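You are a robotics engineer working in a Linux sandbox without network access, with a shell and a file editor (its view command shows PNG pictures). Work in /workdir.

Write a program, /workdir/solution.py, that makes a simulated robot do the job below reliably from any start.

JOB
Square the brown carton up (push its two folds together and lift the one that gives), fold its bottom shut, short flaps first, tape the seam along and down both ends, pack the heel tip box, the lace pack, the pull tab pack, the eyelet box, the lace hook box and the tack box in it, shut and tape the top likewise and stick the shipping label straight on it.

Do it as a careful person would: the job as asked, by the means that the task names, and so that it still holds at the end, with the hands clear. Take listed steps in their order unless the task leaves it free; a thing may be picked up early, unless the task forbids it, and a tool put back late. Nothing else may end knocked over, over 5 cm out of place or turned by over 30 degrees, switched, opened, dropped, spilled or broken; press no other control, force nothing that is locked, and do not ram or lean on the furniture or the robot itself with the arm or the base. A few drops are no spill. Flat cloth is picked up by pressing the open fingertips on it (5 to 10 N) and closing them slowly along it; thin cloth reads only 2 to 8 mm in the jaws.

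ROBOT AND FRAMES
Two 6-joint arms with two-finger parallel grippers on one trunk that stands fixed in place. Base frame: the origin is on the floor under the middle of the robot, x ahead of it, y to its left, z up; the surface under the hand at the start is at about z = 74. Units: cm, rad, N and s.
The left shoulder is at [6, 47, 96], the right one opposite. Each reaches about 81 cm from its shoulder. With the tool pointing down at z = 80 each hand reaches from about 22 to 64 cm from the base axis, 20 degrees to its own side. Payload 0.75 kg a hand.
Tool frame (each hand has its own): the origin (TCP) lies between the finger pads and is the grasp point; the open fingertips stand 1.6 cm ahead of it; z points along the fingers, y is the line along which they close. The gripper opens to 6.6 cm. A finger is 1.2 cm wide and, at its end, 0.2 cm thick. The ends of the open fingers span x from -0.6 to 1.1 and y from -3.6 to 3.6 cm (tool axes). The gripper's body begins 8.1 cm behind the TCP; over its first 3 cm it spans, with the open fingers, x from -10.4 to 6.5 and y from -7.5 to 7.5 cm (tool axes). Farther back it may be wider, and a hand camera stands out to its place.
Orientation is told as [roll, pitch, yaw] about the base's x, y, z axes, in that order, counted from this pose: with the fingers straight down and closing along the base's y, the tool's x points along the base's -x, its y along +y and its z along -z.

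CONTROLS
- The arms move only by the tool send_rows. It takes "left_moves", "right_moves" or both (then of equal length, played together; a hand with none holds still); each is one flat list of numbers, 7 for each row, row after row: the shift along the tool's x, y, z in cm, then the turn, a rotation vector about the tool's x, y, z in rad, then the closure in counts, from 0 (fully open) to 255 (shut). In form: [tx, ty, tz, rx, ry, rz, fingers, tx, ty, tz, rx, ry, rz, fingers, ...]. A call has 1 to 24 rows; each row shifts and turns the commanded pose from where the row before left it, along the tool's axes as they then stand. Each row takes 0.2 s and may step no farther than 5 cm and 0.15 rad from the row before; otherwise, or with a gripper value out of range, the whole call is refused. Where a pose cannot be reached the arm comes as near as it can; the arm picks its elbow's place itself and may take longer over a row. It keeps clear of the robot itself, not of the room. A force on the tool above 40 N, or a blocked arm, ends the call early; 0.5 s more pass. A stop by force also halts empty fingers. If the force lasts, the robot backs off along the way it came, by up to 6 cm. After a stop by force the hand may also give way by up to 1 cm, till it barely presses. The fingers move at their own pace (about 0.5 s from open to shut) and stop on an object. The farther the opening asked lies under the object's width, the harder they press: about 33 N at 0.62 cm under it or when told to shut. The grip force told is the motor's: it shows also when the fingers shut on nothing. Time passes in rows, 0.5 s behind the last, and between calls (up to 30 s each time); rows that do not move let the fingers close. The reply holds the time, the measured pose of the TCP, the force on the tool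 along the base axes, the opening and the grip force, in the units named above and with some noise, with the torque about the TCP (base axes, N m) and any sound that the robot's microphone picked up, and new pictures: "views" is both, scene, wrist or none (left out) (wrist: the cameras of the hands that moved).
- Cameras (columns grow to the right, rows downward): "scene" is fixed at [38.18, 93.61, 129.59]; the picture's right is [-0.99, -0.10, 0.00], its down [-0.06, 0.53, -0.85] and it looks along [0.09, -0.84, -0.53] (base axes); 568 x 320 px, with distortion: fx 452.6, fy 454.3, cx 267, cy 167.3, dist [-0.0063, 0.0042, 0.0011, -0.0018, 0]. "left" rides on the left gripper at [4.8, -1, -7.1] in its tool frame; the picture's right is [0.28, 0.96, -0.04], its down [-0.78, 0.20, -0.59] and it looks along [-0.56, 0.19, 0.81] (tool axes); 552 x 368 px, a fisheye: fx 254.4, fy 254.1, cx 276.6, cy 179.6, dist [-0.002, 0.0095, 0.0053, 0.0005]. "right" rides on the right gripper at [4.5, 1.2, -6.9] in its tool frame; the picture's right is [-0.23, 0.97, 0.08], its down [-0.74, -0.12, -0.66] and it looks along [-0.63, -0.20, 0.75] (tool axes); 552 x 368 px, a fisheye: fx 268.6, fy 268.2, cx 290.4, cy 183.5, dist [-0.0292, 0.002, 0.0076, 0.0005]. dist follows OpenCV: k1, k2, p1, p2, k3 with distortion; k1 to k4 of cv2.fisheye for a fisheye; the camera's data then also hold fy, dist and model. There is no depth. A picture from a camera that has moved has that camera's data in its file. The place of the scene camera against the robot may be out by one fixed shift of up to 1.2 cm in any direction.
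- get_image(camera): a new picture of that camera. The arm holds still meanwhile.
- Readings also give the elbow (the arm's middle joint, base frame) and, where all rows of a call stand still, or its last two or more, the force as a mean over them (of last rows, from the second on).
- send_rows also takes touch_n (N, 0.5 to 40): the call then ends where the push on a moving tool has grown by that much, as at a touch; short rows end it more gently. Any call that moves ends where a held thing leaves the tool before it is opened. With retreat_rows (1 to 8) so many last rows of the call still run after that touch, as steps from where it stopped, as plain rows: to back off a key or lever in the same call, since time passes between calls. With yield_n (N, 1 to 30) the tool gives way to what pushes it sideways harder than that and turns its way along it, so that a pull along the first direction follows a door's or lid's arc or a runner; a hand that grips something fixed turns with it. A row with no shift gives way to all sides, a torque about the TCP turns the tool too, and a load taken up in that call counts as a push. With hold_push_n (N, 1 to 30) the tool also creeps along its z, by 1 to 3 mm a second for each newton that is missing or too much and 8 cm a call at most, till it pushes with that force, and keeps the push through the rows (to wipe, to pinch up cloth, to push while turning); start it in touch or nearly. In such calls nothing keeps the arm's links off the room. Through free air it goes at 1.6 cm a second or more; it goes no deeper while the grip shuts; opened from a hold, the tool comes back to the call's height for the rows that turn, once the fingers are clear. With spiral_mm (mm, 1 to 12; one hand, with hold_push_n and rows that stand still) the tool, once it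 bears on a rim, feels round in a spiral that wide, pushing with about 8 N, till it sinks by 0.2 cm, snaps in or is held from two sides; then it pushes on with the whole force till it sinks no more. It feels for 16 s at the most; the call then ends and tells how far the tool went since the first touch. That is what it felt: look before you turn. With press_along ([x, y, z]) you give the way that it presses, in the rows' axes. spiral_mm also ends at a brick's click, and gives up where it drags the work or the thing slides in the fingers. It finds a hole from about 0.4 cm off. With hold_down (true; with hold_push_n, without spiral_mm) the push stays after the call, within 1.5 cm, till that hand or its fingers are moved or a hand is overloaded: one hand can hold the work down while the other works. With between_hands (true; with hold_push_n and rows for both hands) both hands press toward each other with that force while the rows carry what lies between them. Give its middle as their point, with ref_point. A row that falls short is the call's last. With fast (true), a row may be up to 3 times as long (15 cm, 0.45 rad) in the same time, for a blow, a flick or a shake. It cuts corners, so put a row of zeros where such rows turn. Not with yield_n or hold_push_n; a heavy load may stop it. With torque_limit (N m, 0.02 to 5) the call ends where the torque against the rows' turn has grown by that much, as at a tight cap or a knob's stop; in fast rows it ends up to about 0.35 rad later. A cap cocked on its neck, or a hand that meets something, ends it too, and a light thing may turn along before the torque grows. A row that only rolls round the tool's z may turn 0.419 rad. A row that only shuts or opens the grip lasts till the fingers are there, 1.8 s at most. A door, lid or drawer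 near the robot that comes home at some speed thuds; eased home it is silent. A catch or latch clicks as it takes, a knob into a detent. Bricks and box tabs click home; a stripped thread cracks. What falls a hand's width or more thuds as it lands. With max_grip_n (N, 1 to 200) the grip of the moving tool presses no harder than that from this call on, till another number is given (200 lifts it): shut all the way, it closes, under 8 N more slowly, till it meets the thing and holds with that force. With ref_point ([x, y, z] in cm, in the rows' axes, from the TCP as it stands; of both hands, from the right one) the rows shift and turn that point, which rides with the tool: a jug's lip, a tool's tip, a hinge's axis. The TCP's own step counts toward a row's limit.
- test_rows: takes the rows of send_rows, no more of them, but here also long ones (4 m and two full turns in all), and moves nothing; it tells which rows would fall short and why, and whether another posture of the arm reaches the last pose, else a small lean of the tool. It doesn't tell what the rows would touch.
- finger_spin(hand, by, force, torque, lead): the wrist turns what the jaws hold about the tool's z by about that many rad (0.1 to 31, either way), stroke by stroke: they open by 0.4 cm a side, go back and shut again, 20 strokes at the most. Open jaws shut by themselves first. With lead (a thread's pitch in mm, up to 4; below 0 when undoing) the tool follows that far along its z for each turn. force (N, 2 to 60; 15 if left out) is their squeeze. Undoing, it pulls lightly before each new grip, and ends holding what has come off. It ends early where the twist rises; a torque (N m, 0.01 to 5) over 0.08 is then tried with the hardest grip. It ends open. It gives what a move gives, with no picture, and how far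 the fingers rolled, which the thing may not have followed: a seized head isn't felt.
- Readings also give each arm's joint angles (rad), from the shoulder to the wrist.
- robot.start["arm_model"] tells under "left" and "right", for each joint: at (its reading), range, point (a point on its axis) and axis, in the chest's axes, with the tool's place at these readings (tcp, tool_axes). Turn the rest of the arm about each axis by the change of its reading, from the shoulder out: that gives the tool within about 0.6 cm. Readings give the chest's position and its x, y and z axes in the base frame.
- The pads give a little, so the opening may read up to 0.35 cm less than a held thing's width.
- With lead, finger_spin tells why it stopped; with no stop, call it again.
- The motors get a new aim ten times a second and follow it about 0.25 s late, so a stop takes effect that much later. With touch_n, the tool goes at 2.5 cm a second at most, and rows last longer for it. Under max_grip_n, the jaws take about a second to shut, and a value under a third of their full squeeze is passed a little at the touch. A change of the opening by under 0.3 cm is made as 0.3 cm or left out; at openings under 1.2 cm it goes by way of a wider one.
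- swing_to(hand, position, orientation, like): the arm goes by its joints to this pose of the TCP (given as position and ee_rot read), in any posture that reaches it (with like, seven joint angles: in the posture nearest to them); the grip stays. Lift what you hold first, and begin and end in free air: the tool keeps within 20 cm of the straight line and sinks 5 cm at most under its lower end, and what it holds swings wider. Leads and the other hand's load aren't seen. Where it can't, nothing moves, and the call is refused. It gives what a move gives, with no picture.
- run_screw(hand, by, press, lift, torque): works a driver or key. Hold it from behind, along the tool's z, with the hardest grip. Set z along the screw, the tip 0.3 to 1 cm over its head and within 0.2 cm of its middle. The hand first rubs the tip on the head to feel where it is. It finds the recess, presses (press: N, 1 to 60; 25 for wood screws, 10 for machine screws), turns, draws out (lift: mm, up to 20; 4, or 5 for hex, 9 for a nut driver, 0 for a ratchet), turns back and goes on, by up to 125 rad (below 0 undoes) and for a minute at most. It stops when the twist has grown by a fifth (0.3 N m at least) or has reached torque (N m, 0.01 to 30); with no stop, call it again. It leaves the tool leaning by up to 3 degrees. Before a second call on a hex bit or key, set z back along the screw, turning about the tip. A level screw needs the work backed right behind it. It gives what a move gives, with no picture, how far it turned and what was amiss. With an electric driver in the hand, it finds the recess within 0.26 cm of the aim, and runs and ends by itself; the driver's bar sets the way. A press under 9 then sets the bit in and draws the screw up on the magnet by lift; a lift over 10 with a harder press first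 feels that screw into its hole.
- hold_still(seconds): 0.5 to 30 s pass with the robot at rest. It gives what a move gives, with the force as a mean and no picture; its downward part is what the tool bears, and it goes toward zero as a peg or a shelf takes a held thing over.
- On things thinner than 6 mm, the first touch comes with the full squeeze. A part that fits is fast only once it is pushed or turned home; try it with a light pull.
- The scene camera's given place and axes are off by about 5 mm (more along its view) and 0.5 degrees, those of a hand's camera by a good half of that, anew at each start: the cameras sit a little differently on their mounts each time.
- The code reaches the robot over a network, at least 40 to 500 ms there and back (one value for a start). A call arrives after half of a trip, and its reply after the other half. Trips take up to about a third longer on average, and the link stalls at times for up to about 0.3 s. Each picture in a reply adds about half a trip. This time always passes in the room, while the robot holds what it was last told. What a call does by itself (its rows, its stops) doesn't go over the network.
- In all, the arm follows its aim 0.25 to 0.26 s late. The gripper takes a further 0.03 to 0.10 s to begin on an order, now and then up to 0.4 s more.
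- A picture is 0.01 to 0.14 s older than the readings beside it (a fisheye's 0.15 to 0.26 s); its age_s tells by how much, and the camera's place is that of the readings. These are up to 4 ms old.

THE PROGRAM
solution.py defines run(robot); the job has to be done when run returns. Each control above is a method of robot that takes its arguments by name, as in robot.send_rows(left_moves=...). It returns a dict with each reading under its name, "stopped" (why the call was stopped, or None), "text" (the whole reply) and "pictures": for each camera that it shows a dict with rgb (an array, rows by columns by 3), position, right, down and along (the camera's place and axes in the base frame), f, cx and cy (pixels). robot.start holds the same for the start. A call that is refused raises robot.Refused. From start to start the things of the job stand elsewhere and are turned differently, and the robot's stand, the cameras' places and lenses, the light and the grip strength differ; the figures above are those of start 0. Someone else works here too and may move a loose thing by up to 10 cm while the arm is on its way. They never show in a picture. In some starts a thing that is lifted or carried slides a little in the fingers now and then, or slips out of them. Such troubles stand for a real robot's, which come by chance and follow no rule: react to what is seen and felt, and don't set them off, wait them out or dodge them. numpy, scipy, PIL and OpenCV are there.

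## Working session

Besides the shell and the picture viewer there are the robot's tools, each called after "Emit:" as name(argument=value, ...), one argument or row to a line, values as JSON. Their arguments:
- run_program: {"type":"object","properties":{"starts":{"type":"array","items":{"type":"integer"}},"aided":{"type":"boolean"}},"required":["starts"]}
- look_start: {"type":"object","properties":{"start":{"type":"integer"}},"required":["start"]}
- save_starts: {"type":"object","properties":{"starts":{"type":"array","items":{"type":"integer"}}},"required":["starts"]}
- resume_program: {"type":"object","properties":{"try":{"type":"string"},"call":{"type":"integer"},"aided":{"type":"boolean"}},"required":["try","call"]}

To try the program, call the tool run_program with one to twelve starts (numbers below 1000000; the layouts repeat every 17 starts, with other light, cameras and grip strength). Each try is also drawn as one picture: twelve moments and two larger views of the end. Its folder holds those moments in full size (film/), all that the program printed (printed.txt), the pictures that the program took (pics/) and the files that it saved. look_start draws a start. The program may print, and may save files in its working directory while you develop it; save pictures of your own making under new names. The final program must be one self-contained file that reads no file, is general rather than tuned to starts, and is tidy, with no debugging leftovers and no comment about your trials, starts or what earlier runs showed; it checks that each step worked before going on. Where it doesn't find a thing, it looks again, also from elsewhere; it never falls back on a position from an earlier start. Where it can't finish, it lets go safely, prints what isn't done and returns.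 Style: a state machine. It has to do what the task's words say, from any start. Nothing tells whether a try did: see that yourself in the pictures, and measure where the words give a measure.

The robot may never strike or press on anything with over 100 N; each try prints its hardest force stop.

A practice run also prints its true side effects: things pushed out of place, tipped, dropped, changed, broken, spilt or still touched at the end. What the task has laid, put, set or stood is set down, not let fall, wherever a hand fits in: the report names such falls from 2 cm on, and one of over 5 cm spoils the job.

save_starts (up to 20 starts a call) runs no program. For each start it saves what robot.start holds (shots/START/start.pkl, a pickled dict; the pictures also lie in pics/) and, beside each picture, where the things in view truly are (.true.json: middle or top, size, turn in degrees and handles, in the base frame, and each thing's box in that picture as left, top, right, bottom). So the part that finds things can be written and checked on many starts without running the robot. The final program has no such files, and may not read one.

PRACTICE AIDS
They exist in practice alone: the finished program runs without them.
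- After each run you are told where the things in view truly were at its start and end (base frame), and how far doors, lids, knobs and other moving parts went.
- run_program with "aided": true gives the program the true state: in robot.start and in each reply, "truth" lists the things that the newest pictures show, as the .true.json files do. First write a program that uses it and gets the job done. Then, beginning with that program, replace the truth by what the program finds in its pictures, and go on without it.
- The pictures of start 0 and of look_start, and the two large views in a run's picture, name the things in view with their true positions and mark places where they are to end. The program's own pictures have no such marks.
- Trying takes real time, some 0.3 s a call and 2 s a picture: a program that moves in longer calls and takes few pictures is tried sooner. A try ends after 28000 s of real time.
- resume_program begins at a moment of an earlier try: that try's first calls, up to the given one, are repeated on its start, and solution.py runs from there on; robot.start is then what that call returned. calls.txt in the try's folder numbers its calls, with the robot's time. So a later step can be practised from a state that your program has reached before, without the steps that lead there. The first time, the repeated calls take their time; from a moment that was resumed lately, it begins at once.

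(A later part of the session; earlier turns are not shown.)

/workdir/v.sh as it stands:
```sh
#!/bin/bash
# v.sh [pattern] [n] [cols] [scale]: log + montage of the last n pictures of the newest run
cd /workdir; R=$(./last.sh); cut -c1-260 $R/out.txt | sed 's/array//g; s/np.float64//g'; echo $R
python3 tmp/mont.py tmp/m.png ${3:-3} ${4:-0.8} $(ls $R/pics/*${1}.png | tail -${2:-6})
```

```bash
cd /workdir && cat src/g_steps.py exp/dev.py exp/k1.py
```

```text
STANDING = RIM[FRONT] + FLAP


def wall_hold(frame, span, dips=(0, 0)):
    """Both hands with the open fingertips on two walls; the frame has x from the left one to the right one, z along the tips."""
    hands = []
    for side, dip in zip((-1, 1), dips):
        R = axes(vec(-side * math.cos(rad(dip)), -math.sin(rad(dip)), 0), y=vec(0, 0, side))
        hands.append(frame * tips((side * span / 2, 0, 0), R, -0.25))
    return tuple(hands)


class Job(Worker):
    def square(self, over=134):
        flat = self.carton.pose
        site = Pose((*flat(-LONG / 2, SHORT / 2, 0)[:2], self.table), axes(UP, x=flat.R[:, 0]))

        def stop(foot, lift=0.0, dip=67):
            return tips(site(foot, 0, CARD + lift), site.R @ aim(0, dip), -0.25)

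        def fork(corner, foot, spin, deep=0.0, push=0.0, lift=0.0):
            """The right hand astride the right fold, its lower finger so deep under it."""
            c, s = math.cos(rad(corner)), math.sin(rad(corner))
            dip, roll = np.interp(corner, (90, 140), (70, 60)), 0
            point = vec(foot + LONG + (SHORT - deep) * c + CARD * s - push, 0, CARD + (SHORT - deep) * s - CARD * c + lift)
            return tips(site(point), site.R @ aim(180, dip, 90 * spin) @ ry(-spin * rad(roll)), 0.25, -3.3 * spin)

        spin = 1
        above, down = (stop(-1, 7), fork(2, 0, spin, 0, -1, 7)), (stop(-1, -0.25), fork(2, 0, spin, 0, -1, 0.45))
        opening = [(stop(foot, -0.2, dip), fork(corner, foot, spin, deep, push)) for corner, foot, dip, deep, push in (
            (20, 0, 67, 0, 3.5), (35, 0, 65, 0, 2.4), (50, 2, 58, 0, 1.5), (65, 6, 50, 0, 1.2), (80, 8, 42, 0.5, 1.0), (94, 8, 35, 1.3, 0.8))]
        folding = [fork(corner, 8, spin, deep, push) for corner, deep, push in ((104, 1.1, 0.7), (116, 0.6, 0.5), (126, 0.2, 0.3), (over, 0, 0.2))]
        ways = [[pair[0] for pair in [above, down] + opening], [pair[1] for pair in [above, down] + opening] + folding]
        plans = [self.space(arm, ["table"], ["carton"], 6.6, None).rate([ways[i]]) for i, arm in enumerate((self.left, self.right))]
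        print("square", plans[0][0], plans[1][0]); assert plans[0][0] + plans[1][0] < 8
        self.travel(self.right, plans[1][1][0][0], OPEN)
        self.travel(self.left, plans[0][1][0][0], OPEN)
        lag = lambda: (self.right.pose.p - self.right.goal.p - self.left.pose.p + self.left.goal.p) @ site.R[:, 0]
        assert self.move(down[0], fork(0, 0, spin, 0, -1.3, -0.5), pace=1.2)
        floor = self.right.pose(0.25, -3.3 * spin, TIP)[2] - self.table
        print("floor", floor)
        for high, push in ((0.75, 3.8), (0.5, 4.4), (1.0, 4.4)):
            assert self.move(stop(0, -0.3), fork(0, 0, spin, 0, -1, floor + high), pace=1.2)
            self.settle(self.right, within=0.1)
            assert self.move(right=fork(0, 0, spin, 0, 2.4, floor + high), pace=0.6)
            self.show("pinch %.2f" % lag())
            if lag() < 0.7:
                continue
            rising = [(stop(0, -0.3), fork(corner, 0, spin, 0, push - less, floor + 0.8)) for corner, less in ((3, 0.8), (10, 0))] + opening[:2]
            assert self.both(rising[:1], pace=0.5)
            assert self.both(rising[1:], pace=0.8)
            self.show("given %.2f" % lag())
            if lag() < 3.1:
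                break
            assert self.both(rising[::-1])
        else:
            raise Setback('no')
        assert self.both(opening[2:], pace=1.2)
        assert self.move(left=[stop(2, 4, 44), stop(-14, 20, 44)])
        assert self.move(right=folding, pace=1.2)
        self.robot.hold_still(seconds=5); self.note("over")
        assert self.move(right=[fork(corner, 8, spin, deep, push) for corner, deep, push in ((130, 0, 0.2), (110, 0, 0.2), (100, -0.5, 0), (85, -4, 0))], pace=1.2)
        self.note("free")

    def stand(self):
        lie = self.carton
        site = Pose((*lie.middle()[:2], self.table), axes(UP, x=lie.pose.R[:, 0]))
        def hold(corner, slant, dips=(5, 5), loose=0.0, lift=0.0, tipped=0.0):
            """Hands offset along the short walls, which stand at a slant."""
            offset = np.interp(corner, (120, 135), (10.5, 14))
            line = rz(rad(slant))[:2, :2] @ (LONG * math.sin(rad(corner)) + 2 * CARD + loose, offset + LONG * math.cos(rad(corner)))
            tilt = math.degrees(math.atan2(line[1], line[0]))
            z = STANDING if tipped else LONG / 2 * math.sin(rad(corner - 90 - slant)) + SHORT / 2 * math.cos(rad(slant))
            frame = Pose(site(0, 0, z + lift), site.R @ rx((1 - tipped) * math.pi / 2) @ rz(rad(tilt)))
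            return wall_hold(frame, norm(line), (dips[0] + tilt, dips[1] - tilt))

        now = math.degrees(lie.corner)
        reach = [hold(now, now - 90, (32, 20), 8, 8), hold(now, now - 90, (32, 20), 3)]
        tipping = [hold(now, now - 90, (32, 20)), hold(100, 8, (28, 20)), hold(115, 8, (20, 15)), hold(128, 8, (10, 10)), hold(135, 8, loose=-2.5)]
        tipping += [hold(135, 8, (5, 5), 0, lift, s) for s, lift in ((0.05, 7), (0.3, 10), (0.5, 10), (0.75, 7.5), (1, 2.5), (1, 0.1))]
        leave = [hold(c, s, (5, 5), loose, lift, 1) for c, s, loose, lift in ((135, 8, 0, 0), (115, 0, 0, 0), (100, -8, 0, 0), (90, -12, 2, 0), (90, -12, 8, 5))]
        plans = [self.space(arm, ["table"], ["carton"], 6.6, None).rate([[pair[i] for pair in reach + tipping + leave]])
                 for i, arm in enumerate((self.left, self.right))]
        print("stand", plans[0][0], plans[1][0]); assert plans[0][0] + plans[1][0] < 8
        self.travel(self.right, plans[1][1][0][0], OPEN)
        self.travel(self.left, plans[0][1][0][0], OPEN)
        for pair in [reach[1]] + tipping[:1] + [hold(90, 0, (30, 20))] + tipping[1:4] + [hold(135, 8)]:
            assert self.both([pair], pace=1.0)
            self.rel()
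        self.note("held")
        assert self.both(tipping[5:-1], pace=1.5)
        self.note("tipped")
        assert self.both(tipping[-1:] + leave, pace=0.8)
        self.note("stood")

    def pinch(self, carton, k, along, tilt, spin, above=0.0):
        """A hand from above round an upright flap."""
        return carton.crease(k, carton.upper_end()) * tips((along, 0, FLAP - 3.3 + above), ry(math.pi + rad(tilt)) @ rz(rad(spin)))

    def slide(self, middle, yaw):
        """Slide the carton to another place by one of its long flaps."""
        start = self.carton
        end = standing((*middle, start.middle()[2]), yaw, start.upper_end(), start.folds)
        stages = [(Carton(start.pose.toward(end.pose, s), start.corner), above)
                  for s, above in ((0, 6), (0, 0), (0.25, 0), (0.5, 0), (0.75, 0), (1, 0), (1, 6))]
        holds = [(k, along, tilt, spin) for k in (FRONT, BACK) for along in (-8, -4, 0, 4, 8) for tilt in range(-45, 46, 15) for spin in (0, 180)]
        ways = [[self.pinch(carton, *hold, above) for carton, above in stages] for hold in holds]
        bias = np.array([(tilt / 60) ** 2 for _, _, tilt, _ in holds])
        rated = {arm: self.space(arm, without=["carton"], width=4, other=None).rate(ways, bias) for arm in self.arms.values()}
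        arm = min(rated, key=lambda arm: rated[arm][0].min())
        best = rated[arm][0].argmin()
        print("shift", arm.side, holds[best], rated[arm][0][best]); assert rated[arm][0][best] < 8
        self.park(self.other(arm))
        self.travel(arm, rated[arm][1][best][0], gap(4))
        way = ways[best]
        assert self.go(arm, [way[1], (None, SHUT), None, None] + way[2:-1] + [None, (None, gap(4)), None, way[-1]], pace=1.2)
        self.carton = end

    def on_flap(self, k, fold, dip, spin, off=0.0, skew=0.0, reach=6.0):
        """The open fingertips on the outer face of an upper flap."""
        end = self.carton.upper_end()
        out = self.carton.crease(k, end).R[:, 1]
        return tips(self.carton.crease(k, end, rad(fold))(0, CARD / 2 + off, reach),
                    aim(math.degrees(math.atan2(-out[1], -out[0])) + skew, dip, spin), 0.25)

    def upper_flaps(self):
        return list(range(4, 8) if self.carton.upper_end() == BOTTOM else range(8, 12))

    def crease_long(self):
        flaps = self.carton.facing(0, -1), self.carton.facing(0, 1)
        stages = ((0, 4), (0, 1), (20, 0), (40, 0), (60, 0), (80, 0), (95, 0), (103, 0), (80, 0), (55, 1), (40, 4))
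        ways = [[(self.on_flap(flaps[0], fold, np.interp(fold, (0, 90), (15, dip)), spins[0], off, skew),
                  self.on_flap(flaps[1], fold, np.interp(fold, (0, 90), (25, 60)), spins[1], off)) for fold, off in stages]
                for dip in (40, 55) for skew in (0, 25, 50) for spins in ((180, 180), (0, 180), (180, 0))]
        best, postures = self.plan_both(ways, touch=["carton"], without=self.upper_flaps(), width=6.6)
        print("crease", best, self.cost)
        self.travel_both(postures, SHUT, OPEN)
        assert self.both(ways[best][1:-3], pace=1.0)
        self.robot.hold_still(seconds=8)
        assert self.both(ways[best][-3:])
        self.carton.flaps(self.carton.upper_end())[list(flaps)] = rad(53)

    def hold_gun(self, grasp):
        self.grasp = grasp
        gun = grasp.inv()
        self.right.carry(np.c_[gun(GUN_BALLS[:, :3]), GUN_BALLS[:, 3]], (0.5, gun(-11, 4.5, -0.3)), gun.R[:, 2])

    def take_gun(self):
        arm = self.right
        dips = (50, 56, 62, 68, 74)
        grasps = [tips((-17.3, HANDLE[1], -1.9), aim(0, dip, 180)) for dip in dips]
        ways = [[(self.gun * grasp).moved(UP * above) for above in (7, 0, 14)] for grasp in grasps]
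        best, q = self.space(arm, ["gun", "table"], width=5).choose(ways, [dip / 20 - 2.5 for dip in dips])
        print("gun dip", dips[best])
        self.travel(arm, q[0], gap(5))
        assert self.go(arm, [ways[best][1], None, (None, SHUT), None, None], pace=1.2)
        del self.things["gun"]
        self.hold_gun(tips((-18.3, HANDLE[1], -1.9), aim(0, 42, 180)))
        assert self.go(arm, ways[best][2], pace=0.8)

    def hold_seam(self, along=7):
        lid = self.carton.lid()
        ways = [[lid * tips((along, 0, above), aim(180, dip, spin), 0.25) for above in (9, 4, -1.6)] for dip in (60, 50, 40) for spin in (0, 180)]
        best, q = self.space(self.left, ["carton"], self.upper_flaps(), 6.6).choose(ways)
        print("hold", best)
        self.travel(self.left, q[0], OPEN)
        assert self.move(ways[best][1:], pace=1.0)
        self.carton.flaps(self.carton.upper_end())[:] = math.pi / 2

    def fold_short(self, over=142):
        flaps = sorted((LEFT, RIGHT), key=lambda k: -self.carton.crease(k, TOP).p[1])
        stages = [(0, 4), (0, 1)] + [(fold, 0) for fold in np.linspace(15, over, 8)]
        way = [tuple(self.on_flap(k, fold, np.interp(fold, (0, 130), (40, 85)), 180, off, reach=5.6) for k in flaps) for fold, off in stages]
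        _, postures = self.plan_both([way], touch=["carton"], without=self.upper_flaps(), width=6.6)
        self.travel_both(postures, OPEN)
        assert self.both(way[1:], pace=1.0)
        self.robot.hold_still(seconds=8); self.note("over")
        assert self.both([tuple(hand.ahead(-17) for hand in way[-1])])
        self.carton.flaps(self.carton.upper_end())[flaps] = rad(over * 0.6)


np.set_printoptions(suppress=True, precision=2, linewidth=200)
import time, pickle, builtins, base64, zlib, sys
def print(*a):
    with open('out.txt','a') as f: builtins.print(*a,file=f)
CAL={(41.6,9.6):dict(left=([1.68,0.71,-0.68,-4.68,-1.78,-2.26],[-0.1,0.3,0.39],[-0.4,0.04,-0.03]),right=([0.77,0.48,-0.67,-2.18,-1.28,0.2],[0.06,-0.01,0.16],[0.01,-0.22,0.]),shift=(0.74,0.02,0.1))}
def enc(o):
    if isinstance(o,dict): return {k:enc(v) for k,v in o.items()}
    if type(o) in (list,tuple): return type(o)(enc(v) for v in o)
    if type(o).__name__ in globals() and hasattr(o,'__dict__'): return {'@':type(o).__name__,'d':enc(o.__dict__)}
    return o
def dec(o):
    if isinstance(o,dict):
        if '@' in o:
            x=object.__new__(globals()[o['@']]); x.__dict__.update(dec(o['d'])); return x
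        return {k:dec(v) for k,v in o.items()}
    if type(o) in (list,tuple): return type(o)(dec(v) for v in o)
    return o
class Spy:
    def __init__(s,robot): s._r=robot; s.n=0; s.Refused=robot.Refused; s.start=dict(robot.start); s.hook=None; s.before=None
    def __getattr__(s,name):
        def call(**k):
            if s.before: s.before()
            s.n+=1
            r=getattr(s._r,name)(**k)
            if s.hook: s.hook(name,r)
            return r
        return call
class Dev(Job):
    def __init__(s, robot):
        spy=Spy(robot); s.T={}; s._fresh={}; s._states={}; s._pics=[]; s._calls=[]; s.v={}; s.shift=np.zeros(3)
        res=globals().get('RESUME')
        if res:
            st=dec(pickle.loads(zlib.decompress(base64.b64decode(res)))); spy.start={**st['reply'],**spy.start}
            spy.start.setdefault('arm_model',{k:{'point':[0,[6,y,0]]} for k,y in zip(SIDES,(47,-47))})
        Job.__init__(s,spy); spy.hook=s.hook; spy.before=s.snap
        if res:
            spy.n=st.pop('n'); st.pop('reply'); arms=st.pop('arms'); s.__dict__.update(st)
            for k in SIDES: s.arms[k].__dict__.update(arms[k].__dict__)
        else: s.hook('start',spy.start)
    def known(s):
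        c=CAL[tuple(s.T['brown carton']['centre'][:2])]
        for k,a in s.arms.items():
            o,ms,mt=c[k]; a.offsets=np.radians(o); a.mount_shift=vec(*ms); a.mount_turn=np.radians(mt); s.anchor(a)
        s.shift=vec(*c['shift']); s.table=s.T['brown carton']['foot_top_z'][0]+s.shift[2]
        t=s.T['brown carton']; s.carton=Carton(lying(*(t['centre']+s.shift)[:2],rad(t['yaw']),s.table),rad(2))
        s.believe()
    def snap(s):
        st={k:v for k,v in s.__dict__.items() if k[0]!='_' and k not in('robot','left','right','reply','views')}
        st.update(n=s.robot.n,reply={k:v for k,v in s.reply.items() if k not in('pictures','truth')})
        st=enc(st)
        for k,v in getattr(s,'_told',{}).items(): st['arms'][k]['d'].update(v)
        s._states[s.robot.n]=zlib.compress(pickle.dumps(st))
    def hook(s,name,r):
        s._told={k:enc(dict(goal_q=a.goal_q,drift=a.drift,grip=a.grip,told=a.told)) for k,a in s.arms.items()}
        if r.get('truth') and r.get('pictures'):
            for t in r['truth']: s.T[t['name']]=t; s._fresh[t['name']]=t
        for c,p in (r.get('pictures') or {}).items():
            s._pics.append(dict(n=s.robot.n,cam=c,data=p,truth=r.get('truth'),arms=enc(s.arms),carton=enc(s.carton),table=s.table,things=enc(s.things),tag=sys._getframe(3).f_code.co_name))
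        if name!='get_image':
            if name!='start': s._fresh={}
            s._calls.append((name,r.get('stopped'),r.get('t'),{k:(a.told.p,a.told.R,joints_read(r,k),r[k+'_contact_force'],r[k+'_ft_torque'],a.drift,a.goal_q-a.offsets) for k,a in s.arms.items() if k+'_contact_force' in r}))
            for l in r.get('text','').split('\n'):
                if l and not l.startswith(('t:','left_','right_','chest','truth','pictures','taken')) and 'joints allow' not in l and 'stops so far' not in l: print('   TXT',s.robot.n,l[:220])
    def show(s,tag,sides=SIDES):
        for k in sides:
            a=s.arms[k]; m=a.pose; g=a.goal
            print(f"#{s.robot.n} {tag} {k[0]} tip{m(0,0,TIP).round(1)} e{m.p-g.p} er{np.degrees(turn_of(m.R@g.R.T)).round(1)} F{a.force.round()} w{a.width}")
    def pic(s,*cams):
        for c in cams: s.robot.get_image(camera=c)
    def true_carton(s):
        return true_carton(s._fresh,s.T,s.shift,s.carton)
    def believe(s):
        c=s.true_carton()
        if c: s.carton=c
        for n,t in s.T.items():
            if 'carton' in n or 'size' not in t or 'centre' not in t: continue
            P=Pose(t['centre']+s.shift,rz(rad(t['yaw'])))
            if 'gun' in n:
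                if not len(s.right.load): s.gun=P*Pose((14.13,-5.05,0)); s.things['gun']=gun_parts(s.gun)
            else: s.things[n]=[(P,np.array(t['size'])/2)]
    def note(s,tag,cams=('scene',),sides=SIDES):
        s.show(tag,sides); s.pic(*cams); c=s.true_carton()
        if c: print('    TRUE',describe(c))
    def rel(s,walls=(LEFT,RIGHT)):
        s.pic('scene'); c=s.true_carton(); W=wall_frames(c.pose,c.corner)
        print('#%d'%s.robot.n,'corner %.1f'%math.degrees(c.corner),'x',c.pose.R[:,0],np.degrees(c.flaps(c.upper_end())).round(),*[(W[k].inv()(a.pose(-0.25,0,TIP)),a.pose.p-a.goal.p) for k,a in zip(walls,(s.left,s.right))])
    def why(s,arm,way,**room):
        sp=s.space(arm,other=None,**room); q=arm.link.solve(np.array([a.p for a in way]),np.array([a.R for a in way])); q=np.unwrap(q,axis=1)
        print(arm.side,'cost',sp.rate([way])[0],'stretch',np.round([arm.link.stretch(p) for p in way]))
        for k in (0,1): print('   slack',arm.link.slack(q[k]-arm.offsets),'bend',q[k,:,4].round(1))
        print('   free',sp.clearance(q[0]).round(1))
    def see_carton(s):
        s.note('see',sides=[]); s.believe()
    def see_gun_in_hand(s):
        s.pic('right'); g=s._fresh.get('red tape gun')
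        if not g: return
        T=s.right.pose.inv(); a=T(g['centre']+s.shift); b=T(g['handles'][0]+s.shift); G=s.grasp.inv(); A,B=vec(-14.13,5.05,0),vec(-23.5,3.3,0)
        e=(a-b)@G.R; R=G.R@ry(-math.atan2(e[2],e[0])); G=Pose((a+b)/2-R@(A+B)/2,R); s.hold_gun(G.inv())
        print('   grasp',s.grasp(0,0,TIP),'dip %.1f'%math.degrees(math.asin(-s.grasp.R[2,2])))
    def plan_both(s,ways,bias=0.0,limit=12.0,**room):
        try: return Job.plan_both(s,ways,bias,limit,**room)
        except Setback:
            for j,a in enumerate((s.left,s.right)):
                W=[[p[j] for p in w] for w in ways]; s.why(a,W[s.space(a,other=None,**room).rate(W)[0].argmin()],**room)
            raise
    def save(s):
        s.snap()
        pickle.dump(s._pics,open('pics.pkl','wb')); pickle.dump(s._calls,open('calls.pkl','wb')); pickle.dump(s._states,open('states.pkl','wb'))
WALLS=('front','right','back','left')
PARTS=['brown carton']+['brown carton %s wall'%w for w in WALLS[1:]]+['brown carton %s %s flap'%(w,e) for e in('bottom','top') for w in WALLS]
def describe(c):
    return f"mid{c.middle().round(1)} x{c.pose.R[:,0]} z{c.pose.R[:,2]} corner {math.degrees(c.corner):.1f} flaps{np.degrees(c.folds).round().astype(int)}"
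def true_carton(F,T,shift,prior=None):
    corner=prior.corner if prior else rad(2)
    for k in (1,2,3):
        if PARTS[k] in F: corner=rad(F[PARTS[k]]['now'] if k!=2 else 180-F[PARTS[k]]['now'])
    c=Carton(Pose(),corner,[rad(T[n]['now']) if n in T else 0 for n in PARTS[4:]]); B=c.boxes(); a=[];b=[]
    for k,n in enumerate(PARTS):
        if n in F:
            a.append(B.p[k]); b.append(F[n]['centre']+shift)
            if k>=4: a.append(c.crease(k%4,BOTTOM if k<8 else TOP).p); b.append(F[n]['pivot']+shift)
    if len(a)<3: return None
    a=np.array(a); b=np.array(b)
    if np.linalg.svd(a-a.mean(0))[1][1]<2: return None
    R=Rotation.align_vectors(b-b.mean(0),a-a.mean(0))[0].as_matrix(); c.pose=Pose(b.mean(0)-R@a.mean(0),R)
    return c
def eye(target,heading,dip,dist,spin=0):
    R=aim(heading,dip,spin); v=R@unit(vec(-0.3,0,0.95)); cam=vec(*target)-v*dist
    return Pose(cam-R@vec(4.6,0,-7),R)
def run(robot):
    d=Dev(robot)
    try: main(d)
    except Exception:
        import traceback; e=sys.exc_info(); print('FAIL',repr(e[1])[:200],[(f.name,f.lineno) for f in traceback.extract_tb(e[2])][1:])
    d.save()
def gunway(lid,s,lean,press=0.0):
    """s: tape coordinate from the lid's middle, toward the robot positive"""
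    a=abs(s)-(LONG/2+CARD); ang=np.clip(a/2.0,0,1)*math.pi/2; r=ROLLER-press
    p=vec(np.sign(s)*(min(abs(s),LONG/2+CARD)+r*math.sin(ang)),0,r*math.cos(ang)-max(a-2.0,0))
    l=rad(lean); return lid*Pose(p,axes(vec(0,1,0),x=vec(-math.sin(l),0,-math.cos(l))))
def gunchk(d,tag,cams=('scene',)):
    d.pic(*cams); H=d.grasp; c=d.true_carton() or d.carton; G=d.right.pose*H.inv(); L=c.lid(); g=d._fresh.get('red tape gun')
    e=(g['centre']-vec(*g['handles'][0]))@G.R if g else vec(9.37,1.75,0)
    print('#%d'%d.robot.n,tag,L.inv()(G.p).round(1),'lag',((d.right.pose.p-d.right.goal.p)@L.R).round(1),'mid',c.middle()[:2].round(1),np.degrees(c.flaps(c.upper_end())[::2]).round(),'tw',(np.degrees(e[1:]/e[0])-(10.7,0)).round())
    for n,t in d._fresh.items():
        if 'tape' in n and 'gun' not in n: print(t)
def peek(d,arm,target,eyes,**room):
    """point the hand camera at target from the best of these places"""
    ways=[];bias=[]
    for j,e in enumerate(eyes):
        v=unit(vec(*target)-e)
        for roll in range(0,360,30):
          for off in (0.1,0.35,0.7):
            R=axes(v,x=UP)@rz(rad(roll))@ry(off); ways.append([Pose(e-R@vec(4.6,0,-7),R)]); bias.append(j*0.5+0.2*abs(off-0.2))
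    i,q=d.space(arm,**room).choose(ways,bias); d.travel(arm,q[0]); d.pic(arm.side)
NAMES=['heel tip box','lace pack','pull tab pack','eyelet box','lace hook box','tack box']
SLOTS=[(1,1),(1,-1),(-1,1),(-1,-1),(0,1),(0,-1)]
def pack(d,name,slot):
    L=d.left; (P,half),=d.things[name]; c=d.carton
    along=c.pose.R[:,0]*np.sign(c.pose.R[:,0]@(c.middle()-L.link.shoulder))
    floor=Pose((*c.middle()[:2],d.table+2*CARD),axes(UP,x=along)); end,row=slot
    lean={1:28,0:10,-1:-14}[end]; x=end*(LONG/2-.3-half[0]); off=-end*min(1.3,half[0]-2.2)
    deep=min(1.9,2*half[2]-.6); z=2*half[2]-deep
    def inside(x,z,lean,roll):
        R=rx(rad(roll*row))@aim(0,90-lean)
        return floor*tips((x,11*R[1,2],z),R)
    put=[inside(x*.4,22+z,max(lean,20),0),inside(x+off-end*.6,10.5,lean,20),inside(x+off-end*.6,z+2.2,lean,20),inside(x+off,z+half[1]*.34-.3,lean,20)]
    opts=[(t,h,r) for t in range(lean-20,lean+21,10) for h in(0,180) for r in(0,-8,8)]
    ways=[]
    for t,h,r in opts:
        g=P*Pose(R=rz(rad(h)))*tips((off,0,half[2]-deep),aim(0,90-t)@rx(rad(r))); ways.append([g.ahead(-5),g,g.ahead(-3).moved(UP*4)])
    w=min(2*half[1]+1.3,6.6)
    sp=d.space(L,['table'],[name],width=w); i,q=sp.choose(ways,[((t-lean)/15)**2+abs(r)/8 for t,h,r in opts],margin=1); print(name,opts[i],sp.cost)
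    d.travel(L,q[0],gap(w)); assert d.move(ways[i][1],pace=1); d.move([(None,SHUT)],max_grip_n=10); d.show('grip',['left']); L.dry_width=2*half[1]
    del d.things[name]; H=ways[i][1].inv()*P
    L.carry(np.array([(*H(u*(half[0]-half[1]),0,0),half[1]*1.15) for u in(-1,1)]),(.1,H.p))
    assert d.move(ways[i][2])
    sp=d.space(L,['carton','table']); _,q=sp.choose([put],margin=.6); print('   put',sp.cost,sp.clearance(q))
    d.travel(L,q[0],pace=3)
    for p in put[1:]:
        assert d.move(p,pace=1.3); d.show('in',['left'])
    d.move([(None,gap(L.width+.9)),None]); L.carry(); L.dry_width=0
    assert d.move([put[3].ahead(-2.5),put[1],put[0]]); d.note('out',('scene','left'),[]); d.believe()
    for n in NAMES:
        if n in d._fresh and norm(vec(*d._fresh[n]['centre'])-floor.p)<15: t=d._fresh[n]; print('      ',n,floor.inv()(t['centre']+d.shift),t['yaw'],t['tilt'])
    for n in NAMES[:NAMES.index(name)+1]: d.things.pop(n,None)
def main(d):
    d.see_carton(); d.park(d.right)
    for n,s in zip(NAMES,SLOTS):
        try: pack(d,n,s)
        except Setback as e:
            print(n,e)
            if len(d.left.load): raise
```

Emit:
resume_program(
  try="059_start0",
  call=241,
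  aided=true,
)

```text
start 0: the program ran to its end; ended at 420 s after 33 calls; force stops 0; side effects: order eyelets is still touched; picture: runs/063_start0/film.png
truly, at the start (base frame, cm): brown carton middle [41.6, 9.6, 74.2], turned -88.0 degrees; heel tip box middle [66.9, 41.7, 76.5], turned 143.0 degrees; brown carton inside top [37.1, 9.5, 82.9], turned -88.0 degrees; lace pack middle [59.4, 33.4, 75.9], turned 64.0 degrees; pull tab pack middle [72.6, 34.2, 75.8], turned 44.0 degrees; eyelet box middle [52.0, 36.4, 76.2], turned 74.0 degrees; lace hook box middle [63.9, 26.4, 76.2], turned 145.0 degrees; tack box middle [59.4, 44.3, 76.1], turned 78.0 degrees; shipping label middle [62.0, -42.8, 81.6], turned -89.0 degrees; brown carton back bottom flap middle [32.7, -7.7, 75.2], turned to 0.0 degrees (shut 90.0, open 0.0); brown carton front bottom flap middle [32.2, 9.3, 74.2], turned to 0.0 degrees (shut 90.0, open 0.0); brown carton left bottom flap middle [32.5, 12.8, 74.9], turned to 0.0 degrees (shut 90.0, open 0.0); brown carton back wall middle [42.1, -7.4, 75.2], turned to 178.0 degrees (shut 90.0, open 0.0); brown carton left wall middle [41.5, 13.1, 74.9], turned to 2.0 degrees (shut 90.0, open 0.0); brown carton back top flap middle [51.5, -7.1, 75.2], turned to 0.0 degrees (shut 90.0, open 0.0); brown carton front top flap middle [51.0, 9.9, 74.2], turned to 0.0 degrees (shut 90.0, open 0.0)
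truly, at the end (base frame, cm): brown carton middle [51.5, 8.2, 79.3], turned -73.0 degrees; heel tip box middle [49.8, -0.9, 76.6], turned 109.0 degrees; brown carton inside top [43.2, 5.7, 74.8], turned -73.0 degrees; lace pack middle [41.4, -1.9, 76.1], turned 108.0 degrees; pull tab pack middle [72.6, 34.2, 75.8], turned 44.0 degrees; eyelet box middle [52.3, 37.2, 83.1], turned 74.0 degrees; lace hook box middle [63.9, 26.4, 76.2], turned 145.0 degrees; tack box middle [59.4, 44.3, 76.1], turned 78.0 degrees; shipping label middle [62.0, -42.8, 81.6], turned -89.0 degrees; spares board middle [62.6, 35.7, 74.3], turned -132.0 degrees; brown carton left top flap middle [39.7, 17.4, 88.3], turned to -0.0 degrees (shut 90.0, open 0.0); brown carton left wall middle [39.7, 17.4, 79.3], turned to 89.8 degrees (shut 90.0, open 0.0); red tape gun middle [39.4, -33.7, 76.9], turned -6.0 degrees; brown carton left bottom flap middle [40.9, 13.2, 74.6], turned to 89.9 degrees (shut 90.0, open 0.0); brown carton front top flap middle [51.5, 8.2, 88.7], turned to -0.1 degrees (shut 90.0, open 0.0); brown carton front bottom flap middle [47.4, 7.0, 74.2], turned to 90.1 degrees (shut 90.0, open 0.0)
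truly, parts that move: brown carton back bottom flap turns from 90 (shut) to 0 (open) degrees: 0 at the start, 0 to 90.2 on the way, 90.2 at the end; brown carton front bottom flap turns from 90 (shut) to 0 (open) degrees: 0 at the start, 0 to 90.2 on the way, 90.1 at the end; brown carton left bottom flap turns from 90 (shut) to 0 (open) degrees: 0 at the start, 0 to 89.9 on the way, 89.9 at the end; brown carton back wall turns from 90 (shut) to 0 (open) degrees: 178 at the start, 90.2 to 178 on the way, 90.2 at the end; brown carton left wall turns from 90 (shut) to 0 (open) degrees: 2 at the start, 2 to 89.8 on the way, 89.8 at the end; brown carton back top flap turns from 90 (shut) to 0 (open) degrees: 0 at the start, 0 to 1.3 on the way, 1.3 at the end; brown carton front top flap turns from 90 (shut) to 0 (open) degrees: 0 at the start, -0.1 to 0 on the way, -0.1 at the end; brown carton right top flap turns from 90 (shut) to 0 (open) degrees: 0 at the start, 0 to 0 on the way, 0 at the end
```

```bash
cd /workdir && ./v.sh '' 9 3 0.8; cat exp/f2.py exp/r1.py exp/r2.py exp/r5.py exp/t3.py exp/t4.py exp/t5.py exp/f6.py dry.py
```

```text
    TRUE mid[43.   6.2 79.4] x[ 0.25 -0.97  0.  ] z[-0.  0.  1.] corner 89.8 flaps[90 90 90 90  1  0  1  0]
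heel tip box (18, 180, 0) 0.6405138485441324
#248 grip l tip[66.9 42.6 76.8] e[0.25 0.13 0.26] er[-0.  -0.5  0. ] F[-25.  -1.   3.] w5.24
   put 0.2539042716475765 [4.05 0.84 0.98 0.86]
#251 in l tip[48.   1.5 85.2] e[ 0.17  0.34 -0.14] er[-0.2  0.2 -0. ] F[ 3. -2.  4.] w5.24
#252 in l tip[47.9  1.5 78.9] e[0.08 0.3  0.05] er[ 0.2  0.  -0. ] F[ 3. -2.  3.] w5.24
#253 in l tip[48.3  0.7 78. ] e[0.29 0.1  0.7 ] er[-0.5 -0.6 -0. ] F[-11.  14.   9.] w5.24
    TRUE mid[43.1  6.2 79.4] x[ 0.25 -0.97 -0.  ] z[ 0. -0.  1.] corner 89.8 flaps[90 90 90 90  0  0  1  0]
       heel tip box [7.98 4.01 1.84] 113.0 0
lace pack (18, 180, 0) 1.867172908098178
#260 grip l tip[60.7 34.6 75.3] e[ 0.02  0.01 -0.13] er[-0.2  0.1 -0.1] F[-9.  1.  4.] w4.12
   put 3.2312608333282866 [4.07 1.05 0.54 0.07]
#263 in l tip[41.3  0.7 85.7] e[0.05 0.5  0.38] er[ 0.  -0.2  0. ] F[-16.  11.  -0.] w4.12
#264 in l tip[41.5  0.5 78. ] e[0.25 0.29 0.23] er[ 0.1 -0.1 -0.3] F[ 2. -2.  5.] w4.12
#265 in l tip[41.6 -0.4 76.6] e[0.21 0.01 0.66] er[-0.4 -0.3 -0.1] F[-14.  13.   9.] w4.12
    TRUE mid[43.9  5.7 79.4] x[ 0.29 -0.96 -0.  ] z[-0. -0.  1.] corner 89.8 flaps[90 90 90 90  0  0  1  0]
       heel tip box [8.74 5.38 1.84] 109.0 0
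       lace pack [ 7.59 -3.    1.34] 108.0 0
pull tab pack the left hand has no room to work
eyelet box (-14, 0, 0) 0.09211909731653957
#273 grip l tip[53.2 37.7 76.1] e[0.16 0.31 0.06] er[ 0.  -0.1 -0.2] F[6. 1. 6.] w4.71
eyelet box the left hand has no room to work
FAIL Setback('the left hand has no room to work') [('main', 1132), ('pack', 1120), ('choose', 637)]
/workdir/runs/063_start0
def standing(middle,yaw,end):
    return Carton(Pose(middle,rz(yaw)@(np.eye(3) if end==TOP else rx(math.pi))),math.pi/2)
def main(d):
    d.pic('scene'); d.believe(); c0=d.carton; end=c0.upper_end()
    c1=standing(vec(44,0,c0.middle()[2]),rad(-90),end)
    def pinch(c,k,tilt,spin,back=0):
        f=c.crease(k,end)
        return f*tips((0,0,FLAP-3),ry(math.pi+rad(tilt))@rz(rad(spin))).ahead(-back)
    opts=[(t,s1,s2) for t in(0,15,30) for s1 in(0,180) for s2 in(0,180)]
    ways=[[(pinch(c,LEFT,t,s1,b),pinch(c,RIGHT,-t,s2,b)) for c,b in((c0,6),(c0,0),(c1,0),(c1,6))] for t,s1,s2 in opts]
    i,q=d.plan_both(ways,touch=['carton'],width=4); w=ways[i]; print(opts[i],d.cost)
    d.travel_both(q,gap(4)); d.both(w[1:2],pace=1.5); d.both([((None,SHUT),(None,SHUT))]*2); d.note('pinched')
    d.both(w[2:3],pace=.5); d.note('moved')
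    d.both([((None,gap(4)),(None,gap(4)))]*2+w[3:]); d.note('let go'); d.believe(); c0=d.carton
    def on(k,fold,dip,off=0.0,r=6,spin=180):
        out=c0.crease(k,end).R[:,1]
        return tips(c0.crease(k,end,rad(fold))(0,CARD/2+off,r),aim(math.degrees(math.atan2(-out[1],-out[0])),dip,spin),0.75)
    way=lambda k:[on(k,0,40,4),on(k,0,40,1)]+[on(k,f,np.interp(f,(0,130),(40,85))) for f in (15,30,50,75,95,110,125,140)]
    W=list(zip(way(LEFT),way(RIGHT)))
    i,q=d.plan_both([W],touch=['carton'],without=[4,5,6,7],width=6.6); d.travel_both(q,OPEN)
    for p in W[1:]:
        ok=d.both([p],pace=1); d.rel()
        if not ok or norm(d.left.pose.p-d.left.goal.p)>1.5: break
    d.robot.hold_still(seconds=12); d.note('held')
    d.move(d.left.goal.ahead(-16),d.right.goal.ahead(-16)); d.note('up',('scene','left'))
    d.robot.hold_still(seconds=5); d.note('wait',sides=[])
def main(d):
    R=d.right; d.see_carton()
    d.move(d.left.goal.moved(UP*7)); d.park(d.left)
    for dip in (50,56,62,68,74):
        home=d.gun*tips((-17.3,HANDLE[1],-1.9),aim(0,dip,180))
        load=R.load; R.load=load[:0]; up=R.load_up; R.load_up=None
        c,q=d.space(R,['table'],width=5).rate([[home.moved(UP*h) for h in (14,7,0)]]); R.load=load; R.load_up=up
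        print(dip,c)
        if c[0]<1.5: break
    d.travel(R,q[0][0],pace=2.5)
    def chk(tag):
        d.pic('scene','right'); g=d._fresh.get('red tape gun'); d.show(tag,['right'])
        if g: print('    ',g['centre'],g['yaw'],g['tilt'],g['handles'])
    chk('above')
    for h in (8,5,2,0):
        ok=d.move(right=home.moved(UP*h),pace=.7); chk('h%d'%h)
        if not ok: break
    d.move(right=[(None,gap(5)),None]); d.move(right=home.moved(UP*8)); R.carry(); chk('free')
    d.things['gun']=gun_parts(d.gun); d.see_carton()
def main(d):
    d.see_carton(); c0=d.carton; lid=c0.lid()
    f0=Pose(c0.middle(),axes(UP,x=-lid.R[:,0])); f1=Pose((42,6,f0.p[2]),rz(rad(-78)))
    def corners(f,loose,dip,spin):
        return tuple(f*tips((s*(LONG/2+CARD),-s*(SHORT/2+CARD),-1),aim(45+90*s,dip,spin),0.25).moved(rz(rad(45+90*s))[:,0]*(3.3-loose)) for s in(-1,1))
    opts=[(dp,sp) for dp in(15,30,45) for sp in(0,180)]
    ways=[[corners(f0,l,*o) for l in(6,1,-.6)]+[corners(f0.toward(f1,s),-.6,*o) for s in(.25,.5,.75,1)]+[corners(f1,4,*o)] for o in opts]
    i,q=d.plan_both(ways,without=['carton'],width=6.6); w=ways[i]; print(opts[i],d.cost)
    d.travel_both(q,OPEN)
    for p in w[1:]:
        assert d.both([p],pace=1.2); d.note('c')
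    d.carton.pose=f1*f0.inv()*c0.pose; d.believe(); c0=d.carton
    f1=Pose(c0.middle()-UP*1.4,axes(UP,x=c0.pose.R[:,0]))
    def tipsat(f,loose,dp):
        return tuple(f*tips((s*(LONG/2+CARD+loose),0,0),aim(90+90*s,dp,180),0.25) for s in (-1,1))
    W=[tipsat(f1,l,18) for l in(4,.5,-1.7)]
    for a,l in((0,2),(20,2),(45,2),(70,2),(90,3),(120,2),(150,2),(180,2),(180,0)):
        R=f1.R@rx(rad(a)); h=-(np.array([(0,y,z) for y in(-8.9,8.9) for z in(6.65,-12.3)])@R.T)[:,2].min()
        f=Pose((*f1.p[:2],d.table+h+l),R); dp=np.interp(a,(0,45,135,180),(18,0,0,-18)); W.append(tipsat(f,-1.7,dp))
    W+=[tipsat(f,1,dp),tipsat(f.moved(UP*2),4,dp)]
    i,q=d.plan_both([W],without=['carton'],width=6.6); print(d.cost); d.travel_both(q,OPEN)
    for p in W[1:]:
        assert d.both([p],pace=1.2); d.rel(); print('      ',d.left.force,d.right.force)
    d.see_carton()
def main(d):
    d.see_carton(); c0=d.carton; off=2.0
    f1=Pose(c0.middle()-UP*off,axes(UP,x=c0.pose.R[:,0]))
    def seq(s0,way,t1):
        def tipsat(f,loose,t):
            return tuple(f*tips((s*(LONG/2+CARD+loose),0,0),aim(90+90*s,0,s*way*s0)@ry(rad(t)),0.0) for s in (-1,1))
        W=[tipsat(f1,l,-6) for l in(4,.5,-.9)]
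        for a,l in((0,2),(20,2),(45,2),(70,2),(90,3),(120,2),(150,2),(180,2),(180,0)):
            R=f1.R@rx(rad(a*way)); h=-(np.array([(0,y,z) for y in(-8.9,8.9) for z in(5.25+off,-13.7+off)])@R.T)[:,2].min()
            f=Pose((*f1.p[:2],d.table+h+l),R); t=np.interp(a,(45,170),(-6,t1)); W.append(tipsat(f,-.9,t))
        return W+[tipsat(f,1,t),tipsat(f.moved(UP*2),4,t)]
    opts=[(s0,w,t) for s0 in(135,150,165) for w in(1,-1) for t in(10,)]
    ways=[seq(*o) for o in opts]
    i,q=d.plan_both(ways,without=['carton'],width=6.6); print(opts[i],d.cost); d.travel_both(q,OPEN)
    for p in ways[i][1:]:
        assert d.both([p],pace=1.2); d.rel()
    d.see_carton()
def main(d):
    d.believe(); R=d.right; d.gun=Pose((53.55,-40.11,77),rz(rad(-7))); d.things["gun"]=gun_parts(d.gun)
    d.slide((42,-10),rad(-35)); d.see_carton(); d.crease_long(); d.see_carton(); d.park(R); d.hold_seam(); d.take_gun()
    lid=d.carton.lid()
    W=[gunway(lid,*a)*d.grasp for a in((-19,0,-2.5),(-19,0,0),(-14,0,0),(-12,0,0),(0,0,0),(8,5,0),(12,25,0),(14,50,0),(19,52,0),(19,30,0))]
    i,q=d.space(R,['carton'],other=None).choose([W]); d.travel(R,q[0],pace=2.5); d.see_gun_in_hand(); d.see_carton(); lid=d.carton.lid()
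    for a in((-19,0,-1),(-19,0,0),(-19,0,.6),(-19,0,1.2),(-17,0,1.0),(-14.4,0,1.0),(-13.4,0,.4),(-12.4,0,.4),(-11,0,1.0),(-9,0,1.2),(-6,0,1.2)):
        ok=d.move(right=gunway(lid,*a)*d.grasp,pace=0.6); gunchk(d,str(a),['scene'])
        if not ok: break
    d.pic('right','left')
def main(d):
    R=d.right; lid=d.carton.lid()
    def run(A):
        for a in A:
            assert d.move(right=gunway(lid,*a)*d.grasp,pace=0.5); gunchk(d,str(a),['scene'])
    run(((-19,0,2.0),(-15,0,2.0),(-14.4,0,.5),(-13.2,0,-.3),(-11.3,0,-.3),(-11.3,0,1.3),(-8,0,1.3),(0,0,1.3)))
    A=((6,0,1.3),(11,10,1.3),(11.5,15,-.3),(13.4,35,-.5),(15.2,52,-.5),(15.2,52,.8),(15.2,52,1.6),(17,52,1.6),(19,52,1.6),(19,42,1),(19,32,.5),(19,32,-1),(19,32,-3),(19,40,-9))
    W=[gunway(lid,*a)*d.grasp for a in((0,0,0),)+A]
    opts=[(x,h,dp,s) for x in(-3,1,5) for h in(90,115,140) for dp in(35,50) for s in(0,90,180,270)]
    side=lambda x,h,dp,s,z:lid*tips((x,-6.3,z),aim(h,dp,s),.25)
    i,q=d.plan_both([[(side(*o,0),w) for w in W] for o in opts],touch=['carton'],width=0); print(opts[i],d.cost)
    d.move(d.left.goal.moved(UP*6)); gunchk(d,'left off')
    d.travel(d.left,d.left.link.nearest(side(*opts[i],4),q[0]),SHUT); d.move(side(*opts[i],-1.8),pace=1); d.show('side',['left'])
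    run(A)
def main(d):
    R=d.right; lid=d.carton.lid()
    def run(A):
        for a in A:
            assert d.move(right=gunway(lid,*a)*d.grasp,pace=0.5); gunchk(d,str(a),['scene'])
    run(((19,52,2.2),(20,52,2.2),(20,40,2.0),(20,30,1.8),(20,20,1.4),(20,12,1.0),(20,12,-2),(22,12,-2),(22,20,-4),(20,30,-10)))
def main(d):
    d.see_carton(); d.slide((42,-10),rad(-35)); d.see_carton(); lid=d.carton.lid()
    flaps = d.carton.facing(0, -1), d.carton.facing(0, 1)
    wedge=lambda z:lid*tips((0,0,z),aim(-90,80),0.25)
    push=lambda f,o=0:d.on_flap(flaps[0],f,15+f*.2,180,o,40)
    w=[(push(0,4),wedge(z)) for z in(10,4,2,1,0,-1,-2,-3.2)]+[(push(f,o),wedge(-3.2)) for f,o in((0,1),(15,0),(30,0),(45,0),(58,0))]
    i,q=d.plan_both([w],touch=['carton'],without=[4,5,6,7],width=6.6); print(d.cost); d.travel_both(q,SHUT,OPEN)
    for p in w[1:]:
        ok=d.both([p],pace=1); d.rel(flaps)
        if not ok or norm(d.left.pose.p-d.left.goal.p)>3 or norm(d.right.pose.p-d.right.goal.p)>3: return
    d.robot.hold_still(seconds=6); d.move([push(30),push(10,3)]); d.move(right=wedge(12)); d.note('end')
import sys,os,pickle,runpy,numpy as np,time
os.makedirs('/workdir/tmp/dry',exist_ok=True); os.chdir('/workdir/tmp/dry')
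if os.path.exists('out.txt'): os.remove('out.txt')
G={}; exec(compile(open('/workdir/solution.py').read(),'/workdir/solution.py','exec'),G)
class Fake:
    class Refused(Exception): pass
    start={}
    def __getattr__(s,name):
        def call(**k):
            r=dict(D.reply); r.update(stopped=None,text='',pictures={},truth=None)
            for side,a in D.arms.items():
                r[side+'_joint angles']=list(np.insert(a.goal_q-a.offsets,2,0)); r[side+'_width']=round(max(6.6*(1-a.grip/255),getattr(a,'dry_width',0)),2)
            return r
        return call
C=G['Dev']; C.show=C.note=C.rel=C.pic=C.snap=lambda *a,**k:None; D=C(Fake()); D._dry=True
t=time.time()
try: G['main'](D)
except Exception:
    import traceback; e=sys.exc_info(); print('FAIL',repr(e[1])[:200],[(f.name,f.lineno) for f in traceback.extract_tb(e[2])][1:])
print(open('out.txt').read() if os.path.exists('out.txt') else '', 'dry %.1fs'%(time.time()-t))
```

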